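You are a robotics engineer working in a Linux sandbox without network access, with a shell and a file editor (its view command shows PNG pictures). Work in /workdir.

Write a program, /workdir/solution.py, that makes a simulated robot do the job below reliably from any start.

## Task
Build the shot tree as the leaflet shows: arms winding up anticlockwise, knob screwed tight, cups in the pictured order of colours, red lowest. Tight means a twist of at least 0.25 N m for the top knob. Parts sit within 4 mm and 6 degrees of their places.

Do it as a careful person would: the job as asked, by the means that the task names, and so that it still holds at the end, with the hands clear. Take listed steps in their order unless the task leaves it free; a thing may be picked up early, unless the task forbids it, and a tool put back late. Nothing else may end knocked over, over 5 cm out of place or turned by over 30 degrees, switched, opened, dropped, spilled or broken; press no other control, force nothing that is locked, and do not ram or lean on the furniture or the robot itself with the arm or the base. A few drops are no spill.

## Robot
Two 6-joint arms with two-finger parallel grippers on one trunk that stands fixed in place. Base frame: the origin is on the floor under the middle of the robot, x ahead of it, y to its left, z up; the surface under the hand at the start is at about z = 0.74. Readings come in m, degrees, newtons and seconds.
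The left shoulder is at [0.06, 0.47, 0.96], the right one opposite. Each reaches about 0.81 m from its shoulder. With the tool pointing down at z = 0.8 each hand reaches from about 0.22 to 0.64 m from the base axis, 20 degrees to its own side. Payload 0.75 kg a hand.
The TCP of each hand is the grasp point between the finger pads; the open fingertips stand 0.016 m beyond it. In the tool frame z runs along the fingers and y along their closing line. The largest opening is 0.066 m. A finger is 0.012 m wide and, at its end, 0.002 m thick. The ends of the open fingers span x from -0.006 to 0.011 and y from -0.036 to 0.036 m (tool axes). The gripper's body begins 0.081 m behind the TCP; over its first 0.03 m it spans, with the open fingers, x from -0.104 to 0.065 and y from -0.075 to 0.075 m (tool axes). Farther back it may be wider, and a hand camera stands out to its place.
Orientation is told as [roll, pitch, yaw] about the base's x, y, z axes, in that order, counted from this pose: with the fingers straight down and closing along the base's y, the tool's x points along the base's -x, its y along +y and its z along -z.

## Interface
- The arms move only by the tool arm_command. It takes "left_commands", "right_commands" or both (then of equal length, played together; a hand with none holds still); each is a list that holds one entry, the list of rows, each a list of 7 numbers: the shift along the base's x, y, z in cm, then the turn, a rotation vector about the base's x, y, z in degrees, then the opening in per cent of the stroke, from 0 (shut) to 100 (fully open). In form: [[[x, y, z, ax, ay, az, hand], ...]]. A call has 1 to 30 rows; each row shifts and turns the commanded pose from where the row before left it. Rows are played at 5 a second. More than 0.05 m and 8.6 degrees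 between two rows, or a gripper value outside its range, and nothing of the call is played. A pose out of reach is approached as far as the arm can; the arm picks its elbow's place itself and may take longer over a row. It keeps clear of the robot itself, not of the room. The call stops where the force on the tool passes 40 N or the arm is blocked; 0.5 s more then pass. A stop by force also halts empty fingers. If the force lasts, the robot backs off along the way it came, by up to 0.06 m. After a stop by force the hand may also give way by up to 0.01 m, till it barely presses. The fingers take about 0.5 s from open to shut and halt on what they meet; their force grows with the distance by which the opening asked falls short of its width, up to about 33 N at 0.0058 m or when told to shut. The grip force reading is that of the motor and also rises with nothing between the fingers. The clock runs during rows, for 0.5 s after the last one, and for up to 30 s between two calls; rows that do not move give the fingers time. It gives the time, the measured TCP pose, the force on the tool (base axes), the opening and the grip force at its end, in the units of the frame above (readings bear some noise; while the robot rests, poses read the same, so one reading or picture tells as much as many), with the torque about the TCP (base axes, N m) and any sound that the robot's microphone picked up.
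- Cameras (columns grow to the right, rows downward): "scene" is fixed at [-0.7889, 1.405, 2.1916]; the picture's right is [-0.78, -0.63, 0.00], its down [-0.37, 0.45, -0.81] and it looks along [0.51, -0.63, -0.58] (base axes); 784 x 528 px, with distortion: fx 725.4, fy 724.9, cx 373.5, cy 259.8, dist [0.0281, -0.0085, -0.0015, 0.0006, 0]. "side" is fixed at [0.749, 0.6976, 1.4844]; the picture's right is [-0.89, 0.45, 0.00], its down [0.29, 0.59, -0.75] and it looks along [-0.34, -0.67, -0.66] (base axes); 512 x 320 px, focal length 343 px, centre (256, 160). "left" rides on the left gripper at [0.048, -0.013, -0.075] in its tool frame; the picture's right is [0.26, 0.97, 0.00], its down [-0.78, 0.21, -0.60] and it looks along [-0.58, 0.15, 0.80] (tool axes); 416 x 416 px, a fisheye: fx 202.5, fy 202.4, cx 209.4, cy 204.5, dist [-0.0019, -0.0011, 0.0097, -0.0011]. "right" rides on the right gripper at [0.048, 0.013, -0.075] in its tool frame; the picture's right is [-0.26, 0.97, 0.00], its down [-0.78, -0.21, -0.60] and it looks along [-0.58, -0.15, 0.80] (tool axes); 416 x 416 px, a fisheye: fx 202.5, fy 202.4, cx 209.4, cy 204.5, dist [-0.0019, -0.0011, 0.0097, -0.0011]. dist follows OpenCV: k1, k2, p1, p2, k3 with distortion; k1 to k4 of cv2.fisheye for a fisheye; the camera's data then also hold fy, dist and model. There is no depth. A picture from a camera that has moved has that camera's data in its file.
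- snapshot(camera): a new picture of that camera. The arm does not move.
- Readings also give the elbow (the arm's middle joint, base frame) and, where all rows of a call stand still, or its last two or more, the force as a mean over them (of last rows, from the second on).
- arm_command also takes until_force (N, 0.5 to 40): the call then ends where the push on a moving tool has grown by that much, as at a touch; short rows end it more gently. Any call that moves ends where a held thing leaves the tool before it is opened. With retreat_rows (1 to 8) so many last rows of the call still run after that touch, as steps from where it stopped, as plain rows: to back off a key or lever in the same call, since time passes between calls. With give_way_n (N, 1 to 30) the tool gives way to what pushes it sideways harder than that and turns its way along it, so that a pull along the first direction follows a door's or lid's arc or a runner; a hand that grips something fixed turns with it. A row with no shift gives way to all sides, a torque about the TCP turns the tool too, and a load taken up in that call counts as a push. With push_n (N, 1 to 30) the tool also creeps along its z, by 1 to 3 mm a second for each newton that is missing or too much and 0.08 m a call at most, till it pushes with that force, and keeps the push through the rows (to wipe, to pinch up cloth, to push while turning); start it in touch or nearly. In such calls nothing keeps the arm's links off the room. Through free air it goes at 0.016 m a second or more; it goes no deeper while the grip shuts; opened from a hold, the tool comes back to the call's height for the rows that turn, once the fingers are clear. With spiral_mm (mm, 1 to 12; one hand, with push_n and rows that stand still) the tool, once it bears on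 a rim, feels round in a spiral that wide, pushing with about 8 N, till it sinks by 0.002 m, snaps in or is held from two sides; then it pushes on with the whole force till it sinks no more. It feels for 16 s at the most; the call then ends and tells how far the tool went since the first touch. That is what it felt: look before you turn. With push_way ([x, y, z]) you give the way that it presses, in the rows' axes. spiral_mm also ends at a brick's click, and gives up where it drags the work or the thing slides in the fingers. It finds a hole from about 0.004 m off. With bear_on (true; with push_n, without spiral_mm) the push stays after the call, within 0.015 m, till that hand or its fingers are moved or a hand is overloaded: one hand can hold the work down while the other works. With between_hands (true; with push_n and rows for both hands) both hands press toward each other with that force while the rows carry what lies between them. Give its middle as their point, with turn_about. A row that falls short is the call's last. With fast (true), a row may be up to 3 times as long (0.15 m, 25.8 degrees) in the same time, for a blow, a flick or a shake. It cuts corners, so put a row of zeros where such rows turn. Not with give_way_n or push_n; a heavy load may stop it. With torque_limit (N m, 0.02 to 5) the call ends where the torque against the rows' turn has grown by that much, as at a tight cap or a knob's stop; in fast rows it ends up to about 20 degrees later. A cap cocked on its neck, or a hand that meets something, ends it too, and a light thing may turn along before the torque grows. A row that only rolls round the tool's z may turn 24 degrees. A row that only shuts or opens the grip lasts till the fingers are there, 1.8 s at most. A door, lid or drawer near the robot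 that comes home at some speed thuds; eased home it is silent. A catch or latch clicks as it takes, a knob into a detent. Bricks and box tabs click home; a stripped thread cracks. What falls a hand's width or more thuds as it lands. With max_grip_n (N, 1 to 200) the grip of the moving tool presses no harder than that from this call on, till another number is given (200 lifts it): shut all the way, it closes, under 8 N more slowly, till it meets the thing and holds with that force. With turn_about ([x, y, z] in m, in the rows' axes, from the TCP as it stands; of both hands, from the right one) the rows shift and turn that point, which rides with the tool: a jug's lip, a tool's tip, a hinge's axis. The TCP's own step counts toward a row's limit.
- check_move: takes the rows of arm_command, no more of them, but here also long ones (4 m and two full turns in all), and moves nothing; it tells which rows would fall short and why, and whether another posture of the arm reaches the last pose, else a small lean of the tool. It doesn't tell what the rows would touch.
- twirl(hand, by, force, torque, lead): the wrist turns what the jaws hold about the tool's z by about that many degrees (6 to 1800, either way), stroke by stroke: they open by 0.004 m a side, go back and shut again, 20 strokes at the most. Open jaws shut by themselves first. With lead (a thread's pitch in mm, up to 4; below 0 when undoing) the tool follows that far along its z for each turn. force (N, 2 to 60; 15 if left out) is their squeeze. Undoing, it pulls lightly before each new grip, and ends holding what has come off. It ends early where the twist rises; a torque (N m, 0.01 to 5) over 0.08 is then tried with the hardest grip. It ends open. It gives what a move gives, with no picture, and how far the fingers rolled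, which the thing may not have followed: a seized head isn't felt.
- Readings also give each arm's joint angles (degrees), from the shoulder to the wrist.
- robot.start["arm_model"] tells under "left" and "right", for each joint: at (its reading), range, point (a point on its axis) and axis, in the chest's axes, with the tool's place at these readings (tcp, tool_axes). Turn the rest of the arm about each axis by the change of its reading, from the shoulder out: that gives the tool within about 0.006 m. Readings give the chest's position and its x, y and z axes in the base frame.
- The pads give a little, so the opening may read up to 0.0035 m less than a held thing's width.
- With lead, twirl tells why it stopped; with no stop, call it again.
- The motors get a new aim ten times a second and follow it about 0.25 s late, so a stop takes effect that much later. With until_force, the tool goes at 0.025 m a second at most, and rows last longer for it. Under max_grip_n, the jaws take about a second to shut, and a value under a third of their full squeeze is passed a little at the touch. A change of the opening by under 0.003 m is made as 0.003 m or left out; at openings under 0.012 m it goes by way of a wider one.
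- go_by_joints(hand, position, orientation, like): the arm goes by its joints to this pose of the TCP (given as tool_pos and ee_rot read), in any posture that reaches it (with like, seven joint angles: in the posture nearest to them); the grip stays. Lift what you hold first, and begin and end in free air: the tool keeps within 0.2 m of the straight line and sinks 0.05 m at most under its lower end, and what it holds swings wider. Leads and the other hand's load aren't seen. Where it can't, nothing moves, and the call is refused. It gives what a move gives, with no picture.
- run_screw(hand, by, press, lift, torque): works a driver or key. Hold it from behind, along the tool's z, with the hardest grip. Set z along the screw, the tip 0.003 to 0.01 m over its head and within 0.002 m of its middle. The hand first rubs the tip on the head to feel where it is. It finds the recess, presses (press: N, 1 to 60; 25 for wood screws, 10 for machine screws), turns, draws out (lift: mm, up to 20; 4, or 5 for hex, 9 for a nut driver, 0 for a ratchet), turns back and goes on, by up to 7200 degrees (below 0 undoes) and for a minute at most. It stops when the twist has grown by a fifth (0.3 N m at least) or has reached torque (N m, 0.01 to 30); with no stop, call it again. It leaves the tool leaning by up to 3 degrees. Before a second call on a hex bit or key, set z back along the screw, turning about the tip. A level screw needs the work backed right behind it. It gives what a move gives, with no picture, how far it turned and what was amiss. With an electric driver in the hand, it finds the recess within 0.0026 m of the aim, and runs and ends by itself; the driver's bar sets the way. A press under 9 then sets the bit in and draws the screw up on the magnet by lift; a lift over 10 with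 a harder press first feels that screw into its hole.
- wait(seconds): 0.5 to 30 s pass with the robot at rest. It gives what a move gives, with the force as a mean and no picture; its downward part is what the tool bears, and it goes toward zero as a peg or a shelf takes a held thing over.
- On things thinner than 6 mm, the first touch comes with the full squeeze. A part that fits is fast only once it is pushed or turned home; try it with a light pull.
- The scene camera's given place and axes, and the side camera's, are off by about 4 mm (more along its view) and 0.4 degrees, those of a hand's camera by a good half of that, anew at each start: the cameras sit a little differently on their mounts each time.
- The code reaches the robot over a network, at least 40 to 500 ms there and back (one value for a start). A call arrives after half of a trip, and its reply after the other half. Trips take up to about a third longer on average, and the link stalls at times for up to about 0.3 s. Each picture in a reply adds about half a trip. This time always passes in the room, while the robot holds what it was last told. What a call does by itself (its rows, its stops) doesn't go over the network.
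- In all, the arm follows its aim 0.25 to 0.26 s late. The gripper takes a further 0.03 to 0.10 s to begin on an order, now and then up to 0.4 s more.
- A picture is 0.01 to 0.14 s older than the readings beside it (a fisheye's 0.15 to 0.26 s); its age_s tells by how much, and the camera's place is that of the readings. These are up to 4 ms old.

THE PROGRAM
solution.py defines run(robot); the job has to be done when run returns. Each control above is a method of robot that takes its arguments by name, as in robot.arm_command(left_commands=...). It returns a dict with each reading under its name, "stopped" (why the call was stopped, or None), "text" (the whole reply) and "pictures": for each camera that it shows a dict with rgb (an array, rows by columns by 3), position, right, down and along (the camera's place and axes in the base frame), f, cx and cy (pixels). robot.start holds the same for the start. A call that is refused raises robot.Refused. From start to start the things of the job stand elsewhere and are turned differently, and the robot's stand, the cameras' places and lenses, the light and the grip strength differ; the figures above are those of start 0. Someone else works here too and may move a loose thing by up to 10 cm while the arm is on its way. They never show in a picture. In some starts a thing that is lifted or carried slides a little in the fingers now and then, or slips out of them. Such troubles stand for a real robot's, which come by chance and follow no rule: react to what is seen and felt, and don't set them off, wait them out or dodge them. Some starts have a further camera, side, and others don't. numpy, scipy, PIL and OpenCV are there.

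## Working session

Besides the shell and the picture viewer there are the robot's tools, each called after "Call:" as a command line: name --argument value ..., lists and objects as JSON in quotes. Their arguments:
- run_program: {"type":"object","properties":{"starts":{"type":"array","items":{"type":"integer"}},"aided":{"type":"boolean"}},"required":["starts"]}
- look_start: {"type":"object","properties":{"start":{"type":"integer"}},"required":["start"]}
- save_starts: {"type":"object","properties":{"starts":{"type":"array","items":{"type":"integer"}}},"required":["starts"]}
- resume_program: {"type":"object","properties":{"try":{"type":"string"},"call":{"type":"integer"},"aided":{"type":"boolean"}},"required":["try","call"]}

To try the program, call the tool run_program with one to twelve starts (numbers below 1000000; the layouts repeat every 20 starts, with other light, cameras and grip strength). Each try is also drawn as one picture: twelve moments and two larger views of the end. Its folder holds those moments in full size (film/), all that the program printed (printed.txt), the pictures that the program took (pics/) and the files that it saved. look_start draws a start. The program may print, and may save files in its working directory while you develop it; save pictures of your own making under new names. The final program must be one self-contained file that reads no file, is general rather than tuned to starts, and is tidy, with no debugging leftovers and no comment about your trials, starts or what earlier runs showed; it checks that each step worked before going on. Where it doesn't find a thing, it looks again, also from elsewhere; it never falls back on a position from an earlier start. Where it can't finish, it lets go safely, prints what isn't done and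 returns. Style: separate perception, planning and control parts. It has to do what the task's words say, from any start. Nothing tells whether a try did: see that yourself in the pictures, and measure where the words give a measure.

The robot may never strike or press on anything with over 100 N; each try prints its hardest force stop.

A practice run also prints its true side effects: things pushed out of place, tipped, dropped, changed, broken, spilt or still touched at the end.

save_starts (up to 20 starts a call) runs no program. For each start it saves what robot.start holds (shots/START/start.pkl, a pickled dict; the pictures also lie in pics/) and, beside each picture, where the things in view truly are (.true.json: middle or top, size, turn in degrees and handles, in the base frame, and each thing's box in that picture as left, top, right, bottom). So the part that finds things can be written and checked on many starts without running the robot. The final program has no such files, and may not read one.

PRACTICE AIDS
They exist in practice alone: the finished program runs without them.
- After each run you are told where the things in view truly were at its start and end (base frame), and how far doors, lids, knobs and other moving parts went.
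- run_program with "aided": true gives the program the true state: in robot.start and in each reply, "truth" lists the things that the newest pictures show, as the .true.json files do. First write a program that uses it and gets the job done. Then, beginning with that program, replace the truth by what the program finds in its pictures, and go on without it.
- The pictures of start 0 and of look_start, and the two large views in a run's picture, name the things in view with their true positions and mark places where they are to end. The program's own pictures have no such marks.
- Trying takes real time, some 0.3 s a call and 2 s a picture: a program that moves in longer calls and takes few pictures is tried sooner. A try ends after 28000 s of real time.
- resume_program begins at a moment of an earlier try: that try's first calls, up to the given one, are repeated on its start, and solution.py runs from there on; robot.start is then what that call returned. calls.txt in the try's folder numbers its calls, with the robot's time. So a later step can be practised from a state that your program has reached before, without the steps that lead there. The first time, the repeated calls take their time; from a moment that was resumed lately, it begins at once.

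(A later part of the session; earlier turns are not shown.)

```bash
cd /workdir; ls; wc -l src/*.py; cat dev_main.py; ls runs | tail -12
```

```text
__pycache__
a7.py
a8.py
an5.py
an6.py
build.py
dev2.py
dev_main.py
devlog.py
e1.py
e2.py
e3.py
e4.py
f0.txt
f1.py
f1.txt
f2.py
f3.py
f4.py
f5.py
f6.py
fa.pkl
fake.py
fb.pkl
final.py
geom.pkl
harness.py
k1.py
k2.py
k3.py
k4.py
k5.py
k6.py
k7.py
k8.py
kin.py
lay.py
mont.py
moves.pkl
old
opt_survey.py
ov
ov.py
p1.py
p2.py
p3.py
p4.py
pics
plot.py
pnp.py
r1.py
r2.py
r3.py
r4.py
r5.py
r6.py
r7.py
replay.py
runs
shots
show.py
solution.py
src
start0
sub.py
t2.py
t3.py
t4.py
v
vis.py
w1.py
w2.py
w3.py
w4.py
x1.py
x10.py
x11.py
x12.py
x13.py
x2.py
x3.py
x4.py
x5.py
x6.py
x7.py
x8.py
x9.py
z.py
   311 src/a_geometry.py
   701 src/b_perception.py
   366 src/c_planning.py
    99 src/d_control.py
   284 src/e_handling.py
   436 src/f_job.py
  2197 total
import os; os.environ['OMP_NUM_THREADS']=os.environ['OPENBLAS_NUM_THREADS']='1'
import sys; sys.path.insert(0,'/workdir')
import harness, devlog, cv2
cv2.setNumThreads(1)
P=harness.load()
def job(robot):
    P.trace=lambda kind,*a:kind=='job' and devlog.attach(P,a[0],robot)
    P.run(robot)
def run(robot): harness.main(robot,job)
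029_start214
029_start216
029_start218
030_start300
030_start301
030_start303
030_start305
030_start309
030_start310
030_start311
030_start312
030_start315
```

```bash
cd /workdir; python3 build.py; wc -l final.py; awk 'length>120 {print FILENAME": "FNR": "$0}' final.py
```

```text
once only: []
undefined side top
undefined sign top
undefined x top
undefined y top
undefined z top
undefined piece top
undefined c top
undefined a top
undefined b top
undefined azimuth top
lines 2161 long: [887, 1598, 1753]
2161 final.py
final.py: 887:     turned = [flat_pose(0, 0, yaw) @ flat_pose(*-centre[:2]) @ rest for yaw in np.arange(1 if is_round else 60) * 6 * DEG]
final.py: 1598:         if shift > 0.003 and np.isinf(self.planner.room(side, [body]).rate(aim()[None], self.limbs[side].width, lift)[0]):
final.py: 1753: # Heights of a part's bottom: where it meets the top, where it is pushed to and where it counts as on; the turn meanwhile.
```

```bash
cd /workdir; cat src/a_geometry.py
```

```text
"""Builds the shot tree: eight arms up the post, the knob screwed tight, eight cups on the dishes.

Perception calibrates both robot arms against the things on the table and keeps a map of these things.
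Planning picks grasps, places to hand things over and free paths on that map.
Control turns joint paths into rows for the robot. The job strings the steps together and checks each.
Lengths are in metres, angles in radians, poses 4 x 4 matrices; z = 0 is the table top.
"""
import itertools
from collections import Counter, namedtuple
from functools import partial

import cv2
import numpy as np
from scipy.optimize import least_squares
from scipy.sparse.csgraph import dijkstra
from scipy.spatial import ConvexHull
from scipy.spatial.transform import Rotation

MM = 1e-3
DEG = np.pi / 180
TURN = 2 * np.pi
UP = np.array([0.0, 0.0, 1.0])
SIDES = {"right": -1, "left": 1}
COLOUR_ORDER = ["red", "orange", "yellow", "green", "teal", "blue", "purple", "pink"]


class Trouble(Exception):
    """A step did not work."""


# ======================================================================================================
# Geometry
# ======================================================================================================

def rot(axis, angle):
    """Rotation matrices about a coordinate axis (0, 1 or 2) for one angle or an array of them."""
    angle = np.asarray(angle, float)
    i, j = (axis + 1) % 3, (axis + 2) % 3
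    R = np.zeros(angle.shape + (3, 3))
    R[..., axis, axis] = 1
    R[..., i, i] = R[..., j, j] = np.cos(angle)
    R[..., j, i] = np.sin(angle)
    R[..., i, j] = -np.sin(angle)
    return R


def pose(R=np.eye(3), p=(0, 0, 0)):
    R, p = np.asarray(R, float), np.asarray(p, float)
    T = np.zeros(np.broadcast_shapes(R.shape[:-2], p.shape[:-1]) + (4, 4))
    T[..., :3, :3], T[..., :3, 3], T[..., 3, 3] = R, p, 1
    return T


def flat_pose(x, y, yaw=0.0, z=0.0):
    return pose(rot(2, yaw), (x, y, z))


def raised(T, height):
    """The pose moved up by a height, or by each of an array of heights."""
    return pose(p=np.multiply.outer(height, UP)) @ T


def invert(T):
    return np.linalg.inv(T)


def moved(T, points):
    return points @ np.swapaxes(T[..., :3, :3], -1, -2) + T[..., None, :3, 3]


def from_twist(x):
    return pose(cv2.Rodrigues(np.array(x[3:], float))[0], x[:3])


def to_twist(T):
    return np.r_[T[:3, 3], Rotation.from_matrix(T[:3, :3]).as_rotvec()]


def adjoint(T):
    """Carries a small twist from the frame T into the frame that T is given in."""
    A = np.zeros((6, 6))
    A[:3, :3] = A[3:, 3:] = T[:3, :3]
    A[:3, 3:] = np.cross(T[:3, 3], T[:3, :3].T).T
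    return A


def unit(v):
    return v / (np.linalg.norm(v, axis=-1, keepdims=True) + 1e-12)


def wrap(angle, period=TURN):
    return (angle + period / 2) % period - period / 2


def yaw_of(T):
    return np.arctan2(T[1, 0], T[0, 0])


def tilt_of(T):
    return np.arccos(np.clip(T[2, 2], -1, 1))


def between(A, B, shares):
    """Poses on the straight way from A to B."""
    turn = Rotation.from_matrix(B[:3, :3] @ A[:3, :3].T).as_rotvec()
    return pose(Rotation.from_rotvec(np.outer(shares, turn)).as_matrix() @ A[:3, :3],
                A[:3, 3] + np.outer(shares, B[:3, 3] - A[:3, 3]))


def apart(A, B):
    """Distance and angle between two poses."""
    twist = to_twist(invert(A) @ B)
    return np.linalg.norm(twist[:3]), np.linalg.norm(twist[3:])


def eased(rows):
    """Shares of a way, one a row, that start and end slowly."""
    t = np.arange(1, rows + 1) / rows
    return t - np.sin(TURN * t) / (3 * np.pi)


def spread(shift, turn):
    """Covariance of a twist; shift in mm and turn in degrees, each one number or three."""
    return np.diag(np.r_[np.ones(3) * shift * MM, np.ones(3) * turn * DEG] ** 2)


# ======================================================================================================
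# The robot's build
# ======================================================================================================

TABLE_HEIGHT = 0.74
SHOULDER = {side: np.array([0.06, 0.47 * sign, 0.96 - TABLE_HEIGHT]) for side, sign in SIDES.items()}
UPPER_ARM, ELBOW_KINK = np.hypot(0.3, 0.05955), np.arctan2(0.05955, 0.3)
FOREARM, WRIST_TO_TCP = 0.3, 0.1997
JOINT_MIN = np.array([-110, -95, 25, -150, 12, -171]) * DEG
JOINT_MAX = np.array([110, 68, 168, 150, 122, 171]) * DEG
FINGERS_DOWN = np.diag([-1.0, 1.0, -1.0])
FLANGE_TO_TOOL = rot(1, np.pi / 2)
TRUNK_EDGE = np.array([0.182, 0.135])  # x and z of the upper front edge that the robot keeps its hands off
STROKE = 0.066
PINCH = np.array([0.004, 0.0, 0.012])  # where the fingertips touch a thing, in the tool frame


def forward(side, q):
    """Elbow, wrist and tool pose for joint angles q[..., 6]."""
    swing = rot(2, q[..., 0])
    elbow = SHOULDER[side] + UPPER_ARM * (swing @ rot(1, q[..., 1] + ELBOW_KINK))[..., 2]
    forearm = swing @ rot(1, q[..., 1] + q[..., 2] - np.pi / 2)
    wrist = elbow + FOREARM * forearm[..., 0]
    flange = forearm @ rot(0, q[..., 3]) @ rot(1, q[..., 4]) @ rot(0, q[..., 5])
    return elbow, wrist, pose(flange @ FLANGE_TO_TOOL, wrist + WRIST_TO_TCP * flange[..., 0])


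def inverse(side, T):
    """Joint angles for tool poses T[..., 4, 4]; a pose out of reach gives a straight elbow."""
    wrist = T[..., :3, 3] - WRIST_TO_TCP * T[..., :3, 2] - SHOULDER[side]
    out, height = np.hypot(wrist[..., 0], wrist[..., 1]), wrist[..., 2]
    span = np.hypot(out, height)
    bend = np.arccos(np.clip((UPPER_ARM ** 2 + span ** 2 - FOREARM ** 2) / (2 * UPPER_ARM * span), -1, 1))
    lean = np.arctan2(out, height) - bend
    dip = np.arctan2(UPPER_ARM * np.cos(lean) - height, out - UPPER_ARM * np.sin(lean))
    swing = np.arctan2(wrist[..., 1], wrist[..., 0])
    M = np.swapaxes(rot(2, swing) @ rot(1, dip), -1, -2) @ T[..., :3, :3] @ FLANGE_TO_TOOL.T
    return np.stack([swing, lean - ELBOW_KINK, dip + np.pi / 2 - lean + ELBOW_KINK,
                     np.arctan2(M[..., 1, 0], -M[..., 2, 0]), np.arccos(np.clip(M[..., 0, 0], -1, 1)),
                     np.arctan2(M[..., 0, 1], M[..., 0, 2])], -1)


def within_limits(q):
    return ((q >= JOINT_MIN) & (q <= JOINT_MAX)).all(-1)


def gravity_levers(side, q):
    """How strongly the arm's weight loads each joint, as lever lengths."""
    elbow, wrist, tool = forward(side, q)
    out = rot(2, q[..., 0])[..., 0]
    forearm = unit(wrist - elbow)
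    hand = 0.05 * tool[..., :3, 2]
    at_elbow = wrist - elbow + hand
    at_shoulder = at_elbow + 1.5 * (elbow - SHOULDER[side])
    pitch_axis = unit(np.cross(forearm, hand))
    zero = np.zeros(q.shape[:-1])
    return np.stack([zero, (at_shoulder * out).sum(-1), (at_elbow * out).sum(-1),
                     -np.cross(forearm, hand)[..., 2], -np.cross(pitch_axis, hand)[..., 2], zero], -1)


def leaning(azimuth, tilt, camera_on_top):
    """Tool orientation whose fingers lean by tilt toward an azimuth and close along a level line."""
    return rot(2, azimuth) @ rot(1, -np.asarray(tilt)) @ FINGERS_DOWN @ rot(2, np.pi * np.asarray(camera_on_top))


def pinching(point, R):
    """Tool pose with orientation R that has its fingertips at a point."""
    return pose(R, point - R @ PINCH)


def swung(angle):
    """A turn about the line between the fingertips, in the tool's frame."""
    return pinching(PINCH, rot(1, angle))


# Balls (x, y, z, radius; mm) that cover a finger, with y counted outward from its pad, and the rest of a hand.
FINGER_BALLS = MM * np.array([
    (4, 2, 11, 5), (3, 4, -1, 8), (2, 7, -16, 11), (-7, 10, -33, 11), (11, 10, -33, 11),
    (-11, 16, -54, 15), (15, 16, -54, 15), (0, 20, -72, 18)])
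BODY_BALLS = MM * np.array(
    [(x, y, -97, 19) for x in (-12, 12) for y in (-60, -30, 0, 30, 60)]
    + [(0, y, -127, 28) for y in (-45, 0, 45)] + [(0, 0, -160, 38), (0, 0, -200, 40)]
    + [(-88, -8, -113, 26), (-88, 8, -113, 26), (-50, 0, -112, 20), (47, -12, -90, 19), (47, 12, -90, 19)])
# Convex pieces of a finger (mm) as the hand's own camera sees it.
FINGER_OUTLINE = [MM * np.array(piece) for piece in (
    [(x, y, 16) for x in (-2, 9.5) for y in (0, 2)] + [(x, y, -46) for x in (-21, 24) for y in (2.5, 24)],
    [(x, y, z) for x, z in ((-25, -46), (26, -44), (29, -55), (26, -72), (-25, -72)) for y in (5, 30)])]


def hand_balls(opening):
    finger = FINGER_BALLS + (0, opening / 2, 0, 0)
    return np.vstack([finger, finger * (1, -1, 1, 1), BODY_BALLS])


# ======================================================================================================
# The parts' shapes
# ======================================================================================================

BASE_RADIUS, BASE_HEIGHT, FIRST_SEAT = 0.078, 0.012, 0.0335
POST_FLAT, POST_SHOULDER, POST_TOP, STUD_TOP = 0.012, 0.1945, 0.2005, 0.214
RING_FLAT, BORE_FLAT, RING_HEIGHT = 0.018, 0.01235, 0.021
ARM_LENGTH, DISH_RADIUS, DISH_HEIGHT, DISH_FLOOR = 0.098, 0.023, 0.014, 0.004
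CUP_FOOT, CUP_RIM, CUP_HEIGHT = 0.017, 0.0225, 0.056
KNOB_RADIUS, KNURL_HEIGHT, KNOB_HEIGHT, THREAD_PITCH = 0.018, 0.013, 0.0365, 0.00125
FACET, CROWN = np.pi / 4, ARM_LENGTH + DISH_RADIUS

# layers: groups of convex pieces, later groups in front; hole: the two mouths of a bore;
# creases: sharp edges (both ends and both faces' normals);
# drums: upright cylinders (x, bottom, top, radius, bore) that fill the part.
Shape = namedtuple("Shape", "name layers hole creases drums centre")


def circle(radius, z, x=0.0, corners=32, phase=0.0):
    a = (np.arange(corners) + phase) * TURN / corners
    return np.c_[x + radius * np.cos(a), radius * np.sin(a), np.full(corners, z)]


def octagon(flat, z):
    return circle(flat / np.cos(FACET / 2), z, corners=8, phase=0.5)


def lathe(*profile, x=0.0, corners=32):
    return np.vstack([circle(radius, z, x, corners) for radius, z in profile])


def creases_of(piece):
    hull = ConvexHull(piece)
    normals = hull.equations[:, :3]
    return np.array([(*piece[np.delete(hull.simplices[face], k)], normals[face], normals[other])
                     for face, others in enumerate(hull.neighbors) for k, other in enumerate(others)
                     if face < other and normals[face] @ normals[other] < 0.95])


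RING = np.vstack([octagon(RING_FLAT, 0), octagon(RING_FLAT, RING_HEIGHT)])
BORE = (octagon(BORE_FLAT, 0), octagon(BORE_FLAT, RING_HEIGHT))
POST = np.vstack([octagon(POST_FLAT, FIRST_SEAT), octagon(POST_FLAT, POST_SHOULDER), octagon(0.009, POST_TOP)])
NO_CREASES = np.zeros((0, 4, 3))
ARM = Shape(
    "arm",
    [[RING, np.array(list(itertools.product((RING_FLAT, ARM_LENGTH - 0.022), (-0.005, 0.005), (0, 0.008)))),
      lathe((DISH_RADIUS, 0), (DISH_RADIUS, DISH_HEIGHT), x=ARM_LENGTH)]],
    BORE,
    np.array([c for c in creases_of(RING) if c[:2, 2].min() > 0]
             + [(a, b, UP, unit(-(a + b) * (1, 1, 0))) for a, b in zip(BORE[1], np.roll(BORE[1], 1, 0))]),
    np.array([(0, 0, RING_HEIGHT, 0.019, 0.0128), (ARM_LENGTH, 0, DISH_HEIGHT, DISH_RADIUS, 0)]
             + [(x, 0, 0.008, 0.006, 0) for x in (0.025, 0.036, 0.047, 0.058, 0.069)]),
    np.array([0.05, 0, 0.008]))
CUP = Shape(
    "cup", [[lathe((CUP_FOOT, 0), (CUP_RIM, CUP_HEIGHT))]], (), NO_CREASES,
    np.array([(0, 0, 0.02, 0.019, 0), (0, 0.02, 0.04, 0.021, 0), (0, 0.04, CUP_HEIGHT, CUP_RIM, 0)]),
    np.array([0, 0, 0.03]))
KNOB = Shape(
    "knob",
    [[lathe((KNOB_RADIUS, 0), (KNOB_RADIUS, KNURL_HEIGHT)),
      lathe((0.0073, KNURL_HEIGHT), (0.0122, 0.0287), (0.00785, KNOB_HEIGHT))]], (), NO_CREASES,
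    np.array([(0, 0, KNURL_HEIGHT, KNOB_RADIUS, 0), (0, KNURL_HEIGHT, KNOB_HEIGHT, 0.0122, 0)]),
    np.array([0, 0, 0.013]))
TREE = Shape(
    "tree",
    [[lathe((BASE_RADIUS, 0), (BASE_RADIUS, BASE_HEIGHT), corners=64)],
     [POST, lathe((0.004, POST_TOP), (0.004, STUD_TOP), corners=16)]], (),
    np.array([c for c in creases_of(POST) if c[:2, 2].max() > FIRST_SEAT]),
    np.array([(0, 0, BASE_HEIGHT, BASE_RADIUS, 0), (0, 0, FIRST_SEAT, 0.019, 0), (0, 0, POST_TOP, 0.0125, 0),
              (0, 0, STUD_TOP, 0.004, 0)]),
    np.array([0, 0, 0.006]))
IN_DISH = flat_pose(ARM_LENGTH, 0, 0, DISH_FLOOR)


def seat(level):
    """Pose of the arm on that level (0 is the lowest) in the frame of the base."""
    return flat_pose(0, 0, level * FACET, FIRST_SEAT + level * RING_HEIGHT)


def balls_of(shape):
    """Balls (x, y, z, radius) that roughly cover a part."""
    x, bottom, top, radius, _ = shape.drums.T
    half = np.minimum(radius, (top - bottom) / 2 + 0.002)
    balls = []
    for k in range(len(x)):
        inner = radius[k] - half[k]
        centres = circle(inner, (bottom[k] + top[k]) / 2, x[k], 6 if inner > 0.002 else 1)
        balls.append(np.c_[centres, np.full(len(centres), half[k])])
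    return np.vstack(balls)
```

```bash
cd /workdir; sed -n 1,360p src/b_perception.py
```

```text
# ======================================================================================================
# Perception: pictures
# ======================================================================================================

# Middle and half width of each colour's hues, in degrees.
HUES = {"red": (359, 10), "orange": (19, 10), "gold": (44, 17), "yellow": (53, 10), "green": (118, 25),
        "teal": (178, 18), "blue": (226, 16), "purple": (268, 18), "pink": (332, 14)}
WORK_AREA = np.array([(0.2, -0.62), (0.86, 0.62)])


def camera_reading(picture):
    u, _, v = np.linalg.svd(np.array([picture["right"], picture["down"], picture["along"]], float).T)
    return pose(u @ v, np.array(picture["position"]) - TABLE_HEIGHT * UP)


def ramp(value, start, end):
    return np.clip((value - start) / (end - start), 0, 1)


def sample(image, pixels):
    """Values of an image at pixels[..., 2]; zero outside it."""
    flat = np.asarray(pixels, np.float32).reshape(len(pixels), -1, 2)
    values = cv2.remap(image, flat, None, cv2.INTER_LINEAR, borderValue=0)
    return values.reshape(pixels.shape[:-1] + image.shape[2:])


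def on_level(origin, directions, height):
    """Where rays meet a level plane; rays that miss it end far away."""
    return origin + directions * ((height - origin[2]) / np.minimum(directions[..., 2:], -0.01))


def in_work_area(points, margin=0.0):
    return ((points[..., :2] > WORK_AREA[0] - margin) & (points[..., :2] < WORK_AREA[1] + margin)).all(-1)


class View:
    """A picture of a hand's fisheye camera, with the joint readings and the opening that go with it."""

    def __init__(self, side, picture, mount, q, opening):
        self.side, self.q = side, q
        self.focal = np.array([picture["f"], picture["fy"]])
        self.middle = np.array([picture["cx"], picture["cy"]])
        self.bend = np.r_[picture["dist"][::-1], 1]
        self.read = self.camera = forward(side, q)[2] @ mount  # the map corrects the camera's pose
        self.size = picture["rgb"].shape[:2]
        self.clear = self.unhidden(invert(mount), opening)
        light = (picture["rgb"] / np.float32(255)) ** 2.2
        self.light = light / self.table_colour(light)
        self.tone = self.light ** (1 / 2.2)
        self.hsv = cv2.cvtColor(cv2.GaussianBlur(self.tone, (0, 0), 0.6), cv2.COLOR_RGB2HSV)
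        dx, dy = (cv2.Sobel(self.tone, cv2.CV_32F, *order, scale=1 / 8) for order in ((1, 0), (0, 1)))
        self.slopes = np.dstack([(dx * dx).mean(2), 2 * (dx * dy).mean(2), (dy * dy).mean(2)])
        self.likenesses = {}

    def distorted(self, angle):
        return angle * np.polyval(self.bend, angle ** 2)

    def project(self, points):
        """Pixels of points given in the camera's frame."""
        off_axis = np.hypot(points[..., 0], points[..., 1]) + 1e-12
        scale = self.distorted(np.arctan2(off_axis, points[..., 2])) / off_axis
        return self.middle + self.focal * points[..., :2] * scale[..., None]

    def rays(self, pixels):
        flat = (pixels - self.middle) / self.focal
        off_axis = np.linalg.norm(flat, axis=-1, keepdims=True) + 1e-12
        angles = np.linspace(0, 1.55, 200)
        angle = np.interp(off_axis, self.distorted(angles), angles)
        return np.concatenate([flat * np.sin(angle) / off_axis, np.cos(angle)], -1)

    def unhidden(self, from_tool, opening):
        """Mask of the pixels inside the lens's circle that the hand itself does not cover."""
        mask = np.zeros(self.size, np.uint8)
        cv2.circle(mask, tuple(int(c) for c in self.middle), int(1.13 * self.focal[0]), 1, -1)
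        mask[int(self.middle[1] + 0.88 * self.focal[1]):] = 0
        for piece, sign in itertools.product(FINGER_OUTLINE, (1, -1)):
            piece = (piece + (0, opening / 2, 0)) * (1, sign, 1)
            self.paint(mask, moved(from_tool, np.linspace(piece[:, None], piece[None], 7).reshape(-1, 3)), 0)
        return cv2.erode(mask, np.ones((7, 7), np.uint8), borderValue=0).astype(np.float32)

    def paint(self, mask, points, value):
        cv2.fillConvexPoly(mask, cv2.convexHull(self.project(points).round().astype(np.int32)), value)

    def table_colour(self, light):
        rows, columns = np.nonzero(self.clear[::4, ::4])
        spots = on_level(self.read[:3, 3], self.rays(4.0 * np.c_[columns, rows]) @ self.read[:3, :3].T, 0)
        colours = light[::4, ::4][rows, columns]
        on_table = in_work_area(spots, -0.08)
        colours = colours[on_table] if on_table.sum() > 200 else colours
        low, high = np.percentile(colours.min(1), (50, 90))
        return np.median(colours[(colours.min(1) >= low) & (colours.min(1) <= high)], 0) + np.float32(1e-3)

    def likeness(self, colour):
        """For each pixel, from 0 to 1, how much it looks like a part of that colour."""
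        if colour not in self.likenesses:
            hue, saturation, value = np.moveaxis(self.hsv, 2, 0)
            if colour == "dark":
                like = ramp(value, 0.62, 0.42) * ramp(saturation * value, 0.2, 0.12)
            else:
                middle, width = HUES[colour]
                like = ramp(np.abs(wrap(hue - middle, 360)), width + 3, width - 3)
                like = like * ramp(saturation, 0.15, 0.35) * ramp(value, 0.08, 0.16)
                if colour == "gold":
                    like = np.maximum(like, ramp(value, 1.15, 1.25))
            self.likenesses[colour] = like.astype(np.float32)
        return self.likenesses[colour]


# ======================================================================================================
# Perception: fitting a part's edges to a picture
# ======================================================================================================

# points and normals in the part's frame; outer tells the outline from creases.
Edges = namedtuple("Edges", "points normals outer")
# information and evidence: normal equations of the twist; quality: share of the outline that was found.
Fit = namedtuple("Fit", "twist information evidence quality surprise")


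def along_edges(starts, ends, eye, step):
    """Points a given angle apart on a chain of straight edges, with normals square to the line of sight."""
    lengths = np.linalg.norm(unit(starts - eye) - unit(ends - eye), axis=1) + 1e-9
    reached = np.r_[0, np.cumsum(lengths)]
    places = np.arange(step / 2, reached[-1], step)
    k = np.searchsorted(reached, places) - 1
    near, far = np.linalg.norm(starts[k] - eye, axis=1), np.linalg.norm(ends[k] - eye, axis=1)
    share = (places - reached[k]) / lengths[k]
    points = starts[k] + (ends - starts)[k] * (share * near / (share * near + (1 - share) * far))[:, None]
    return points, unit(np.cross((ends - starts)[k], points - eye))


def edges_of(shape, eye, step):
    """The edges of a part that show from an eye in its frame."""
    def rim(piece):
        rays = unit(piece - eye)
        axis = unit(rays.mean(0))
        right = unit(np.cross(axis, (0.3, 0.5, 0.8)))
        flat = rays @ np.c_[right, np.cross(axis, right)] / np.maximum(rays @ axis, 1e-3)[:, None]
        corners = piece[cv2.convexHull((1000 * flat).astype(np.float32), returnPoints=False)[:, 0]]
        return corners, np.roll(corners, -1, 0)

    def depth(points, loop):
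        return -(unit(points - eye) @ unit(np.cross(loop[1] - loop[0], loop[0] - eye)).T).max(1)

    found = []
    loops = [(layer, rim(piece)) for layer, pieces in enumerate(shape.layers) for piece in pieces]
    for layer, loop in loops:
        points, normals = along_edges(*loop, eye, step)
        keep = np.ones(len(points), bool)
        for other_layer, other in loops:
            if other is not loop and other_layer >= layer:
                keep &= depth(points, other) < -step / 2
        found.append((points[keep], normals[keep], np.ones(keep.sum(), bool)))
    mouths = [rim(mouth) for mouth in shape.hole]
    for loop, other in zip(mouths, mouths[::-1]):
        points, normals = along_edges(*loop, eye, step)
        keep = depth(points, other) > step / 2
        found.append((points[keep], -normals[keep], np.ones(keep.sum(), bool)))
    facing = (unit(eye - shape.creases[:, :1]) * shape.creases[:, 2:]).sum(2).min(1) > 0.09
    if facing.any() and np.linalg.norm(shape.creases[:, 0] - eye, axis=1).min() < 0.2:
        points, normals = along_edges(shape.creases[facing, 0], shape.creases[facing, 1], eye, step)
        found.append((points, normals, np.zeros(len(points), bool)))
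    return Edges(*map(np.concatenate, zip(*found)))


def project_edges(view, T, edges):
    """Pixels and normals of edges for a pose T in the camera's frame, and the pixels' change with its twist."""
    points = moved(T, edges.points)
    pixels = view.project(points)
    by_shift = np.stack([view.project(points + 1e-5 * axis) - pixels for axis in T[:3, :3].T], 2) / 1e-5
    normals = unit((by_shift @ edges.normals[:, :, None])[..., 0])
    return pixels, normals, np.concatenate([by_shift, np.cross(edges.points[:, None], by_shift)], 2)


def search_pose(view, T, edges, likeness, doubt):
    """The twist, within a covariance, that lays the edges best on the picture, by ever closer sampling."""
    some = slice(None, None, len(edges.points) // 120 + 1)
    edges = Edges(*(field[some] for field in edges))
    pixels, normals, change = project_edges(view, T, edges)
    across = (normals[:, :, None] * change).sum(1)
    products = np.c_[normals[:, 0] ** 2, normals.prod(1), normals[:, 1] ** 2]
    random = np.random.default_rng(0)
    stiffness = np.linalg.inv(doubt)
    middle, scatter = np.zeros(6), doubt
    for _ in range(6):
        blur = np.sqrt(((across @ scatter) * across).sum(1).mean())
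        if blur < 0.7:
            break
        twists = middle + random.standard_normal((300, 6)) @ np.linalg.cholesky(scatter).T
        twists[0] = middle
        tried = pixels + np.moveaxis(change @ twists.T, 2, 0)
        reach = np.clip(0.6 * blur, 1.5, 5) * normals
        step = sample(likeness, tried - reach) - sample(likeness, tried + reach)
        slope = np.sqrt(np.maximum((sample(view.slopes, tried) * products).sum(2), 0))
        score = (step * edges.outer + np.minimum(slope / 0.07, 1)).mean(1)
        score -= 0.008 * ((twists @ stiffness) * twists).sum(1)
        best = twists[np.argsort(-score)[:20]]
        middle, scatter = best[:10].mean(0), np.cov(best.T) + 0.03 * scatter
    return middle


def find_edges(view, pixels, normals, outer, likeness, reach):
    """Offsets along the normals to the likeliest edge in the picture, and how plain each one is (0 to 1)."""
    offsets = np.arange(-reach - 1.5, reach + 1.6, 0.5)
    lines = pixels[:, None] + normals[:, None] * offsets[:, None]
    aside = 0.8 * (normals[:, ::-1] * (1, -1))[:, None]
    light = (sample(view.light, lines + aside) + sample(view.light, lines - aside)) / 2
    slope = np.linalg.norm(light[:, 1:-3] + light[:, :-4] - light[:, 3:-1] - light[:, 4:], axis=2)
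    before, peak, after = slope[:, :-2], slope[:, 1:-1], slope[:, 2:]
    tone, like = light ** (1 / 2.2), sample(likeness, lines)
    plain = ramp(np.linalg.norm(tone[:, :-6] - tone[:, 6:], axis=2), 0.04, 0.25) * (peak >= before) * (peak > after)
    expected = 1 + 0.6 * outer[:, None] * (like[:, :-6] - like[:, 6:])
    k = np.argmax(plain * expected * np.exp(-0.5 * (offsets[3:-3] / reach) ** 2), 1)
    before, peak, after, plain = (a[np.arange(len(k)), k] for a in (before, peak, after, plain))
    return offsets[3:-3][k] + 0.25 * (before - after) / np.minimum(before - 2 * peak + after, -1e-6), plain


def fit_pose(view, T, edges, likeness, doubt):
    """Fits the twist of a part whose pose T in the camera's frame is known up to a covariance."""
    twist = np.r_[search_pose(view, T, edges, likeness, doubt), 0]  # the last entry widens the outline
    stiffness = np.diag(np.r_[np.zeros(6), 1 / 0.3 ** 2])
    stiffness[:6, :6] = np.linalg.inv(doubt)
    for reach in (3.0, 2.0, 1.5):
        pixels, normals, change = project_edges(view, T @ from_twist(twist[:6]), edges)
        offsets, plain = find_edges(view, pixels, normals, edges.outer, likeness, reach)
        A = np.c_[(normals[:, :, None] * change).sum(1), edges.outer]
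        target = offsets + A[:, :6] @ twist[:6]
        for _ in range(4):
            miss = target - A @ twist
            weighted = A.T * plain / (1 + (3 * miss / reach) ** 2) ** 2 / 0.45 ** 2
            twist = np.linalg.solve(weighted @ A + stiffness, weighted @ target)
    H, b = weighted @ A, weighted @ target
    widening = H[:6, 6] / (H[6, 6] + stiffness[6, 6])
    quality = np.mean(((np.abs(miss) < 1) & (plain > 0.3))[edges.outer])
    return Fit(twist[:6], H[:6, :6] - np.outer(widening, H[6, :6]), b[:6] - widening * b[6], quality,
               twist @ stiffness @ twist)


# ======================================================================================================
# Perception: the map
# ======================================================================================================

# What sets a robot arm's true pose apart from its readings: joint offsets, joint flex per lever, the twist of
# its stand, a slack that changes with the posture and the twist of its camera.
OFFSETS, FLEX, STAND, SLACK, MOUNT = range(5)
CALIBRATION_DOUBT = [np.eye(6) * (3 * DEG) ** 2, np.diag((np.array([0.01, 2, 2, 7, 7, 0.01]) * DEG) ** 2),
                     spread(6, 0.1), spread(1.0, 0.25), spread(2.5, 0.25)]
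MOST_BODIES = 18


class Body:
    """A part on the map. Its pose is kept in the frame of its holder: None, a side's hand or the tree."""

    def __init__(self, shape, colour, number):
        self.shape, self.colour = shape, colour
        self.slot = slice(60 + 6 * number, 66 + 6 * number)
        self.name = f"{colour} {shape.name}" if shape is CUP else shape.name
        self.holder, self.local = None, np.eye(4)
        self.lost = self.seen = self.missed = False
        self.hanging = 0.0  # how far above its seat an arm on the post may still be

    def astray(self):
        """Whether the part is lost, or what it stands on."""
        return self.lost or isinstance(self.holder, Body) and self.holder.astray()


class Drums:
    """The cylinders that fill some parts, for tests of what they hide and of what touches them."""

    def __init__(self, placed):
        rows = [np.r_[moved(T, np.array([[x, 0, (bottom + top) / 2]]))[0], T[:3, 2], (top - bottom) / 2, radius, bore]
                for shape, T in placed for x, bottom, top, radius, bore in shape.drums]
        rows = np.reshape(rows, (-1, 9))
        self.middle, self.axis = rows[:, :3], rows[:, 3:6]
        self.half, self.radius, self.bore = rows[:, 6:].T

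    def split(self, points):
        offset = points[..., None, :] - self.middle
        along = (offset * self.axis).sum(-1)
        return along, offset - along[..., None] * self.axis

    def hide(self, points, eye, margin):
        (start, off_start), (end, off_end) = self.split(points), self.split(eye)
        rise, run = end - start + 1e-9, off_end - off_start
        first, last = np.sort(np.clip([(-self.half - start) / rise, (self.half - start) / rise], 0, 1), 0)
        nearest = np.clip(-(off_start * run).sum(-1) / ((run * run).sum(-1) + 1e-12), first, last)
        entering, passing, leaving = (np.linalg.norm(off_start + t[..., None] * run, axis=-1)
                                      for t in (first, nearest, last))
        through_bore = np.maximum(entering, leaving) < self.bore - margin
        return ((last > first) & (passing < self.radius + margin) & ~through_bore).any(1)

    def distance(self, points, limit=0.08):
        """From each point to the nearest drum, up to a limit; below zero inside one."""
        flat = points.reshape(-1, 3)
        result = np.full(len(flat), limit)
        bounds = np.hypot(self.half, self.radius) + limit
        squared = (flat ** 2).sum(1)[:, None] + (self.middle ** 2).sum(1) - flat @ (2 * self.middle.T)
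        point, drum = np.nonzero(squared < bounds ** 2)
        along = ((flat[point] - self.middle[drum]) * self.axis[drum]).sum(1)
        out = np.sqrt(np.maximum(squared[point, drum] - along ** 2, 0)) - self.radius[drum]
        above = np.abs(along) - self.half[drum]
        gap = np.hypot(np.maximum(out, 0), np.maximum(above, 0)) + np.minimum(np.maximum(out, above), 0)
        np.minimum.at(result, point, gap)
        return result.reshape(points.shape[:-1])


class Map:
    """A Kalman filter over the calibration of both robot arms and the poses of all parts."""

    def __init__(self, mounts):
        self.mounts = mounts
        self.calibration = {side: np.zeros((5, 6)) for side in SIDES}
        self.posture = {side: np.zeros(6) for side in SIDES}
        self.bodies = []
        self.doubt = np.zeros((60 + 6 * MOST_BODIES,) * 2)
        for side, (term, doubt) in itertools.product(SIDES, enumerate(CALIBRATION_DOUBT)):
            self.doubt[self.slot(side, term), self.slot(side, term)] = doubt

    @staticmethod
    def slot(side, term):
        first = 15 * (SIDES[side] + 1) + 6 * term
        return slice(first, first + 6)

    def true_joints(self, side, q):
        terms = self.calibration[side]
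        return q + terms[OFFSETS] + terms[FLEX] * gravity_levers(side, q)

    def tool(self, side, q=None):
        """True pose of the tool at joint readings q, by default at the present ones."""
        terms = self.calibration[side]
        nominal = forward(side, self.true_joints(side, self.posture[side] if q is None else q))[2]
        return from_twist(terms[STAND]) @ nominal @ from_twist(terms[SLACK])

    def camera(self, side, q=None):
        return self.tool(side, q) @ self.mounts[side] @ from_twist(self.calibration[side][MOUNT])

    def readings(self, side, T):
        """Joint readings at which the tool truly has the poses T."""
        terms = self.calibration[side]
        q = inverse(side, invert(from_twist(terms[STAND])) @ T @ invert(from_twist(terms[SLACK]))) - terms[OFFSETS]
        return q - terms[FLEX] * gravity_levers(side, q)

    def pose(self, body):
        if body.holder is None:
            return body.local
        return (self.tool(body.holder) if body.holder in SIDES else self.pose(body.holder)) @ body.local

    def placed(self, without=()):
        """Shapes and poses of the parts; an arm that may hang anywhere on the post comes several times."""
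        return [(body.shape, raised(self.pose(body), height)) for body in self.bodies if body not in without
                for height in np.linspace(0, body.hanging, int(np.ceil(body.hanging / 0.016)) + 1)]

    def drums(self, without=()):
        return Drums(self.placed(without))

    def loose(self):
        """The parts that lie on the table."""
        return [body for body in self.bodies if body.holder is None and body.shape is not TREE]
```

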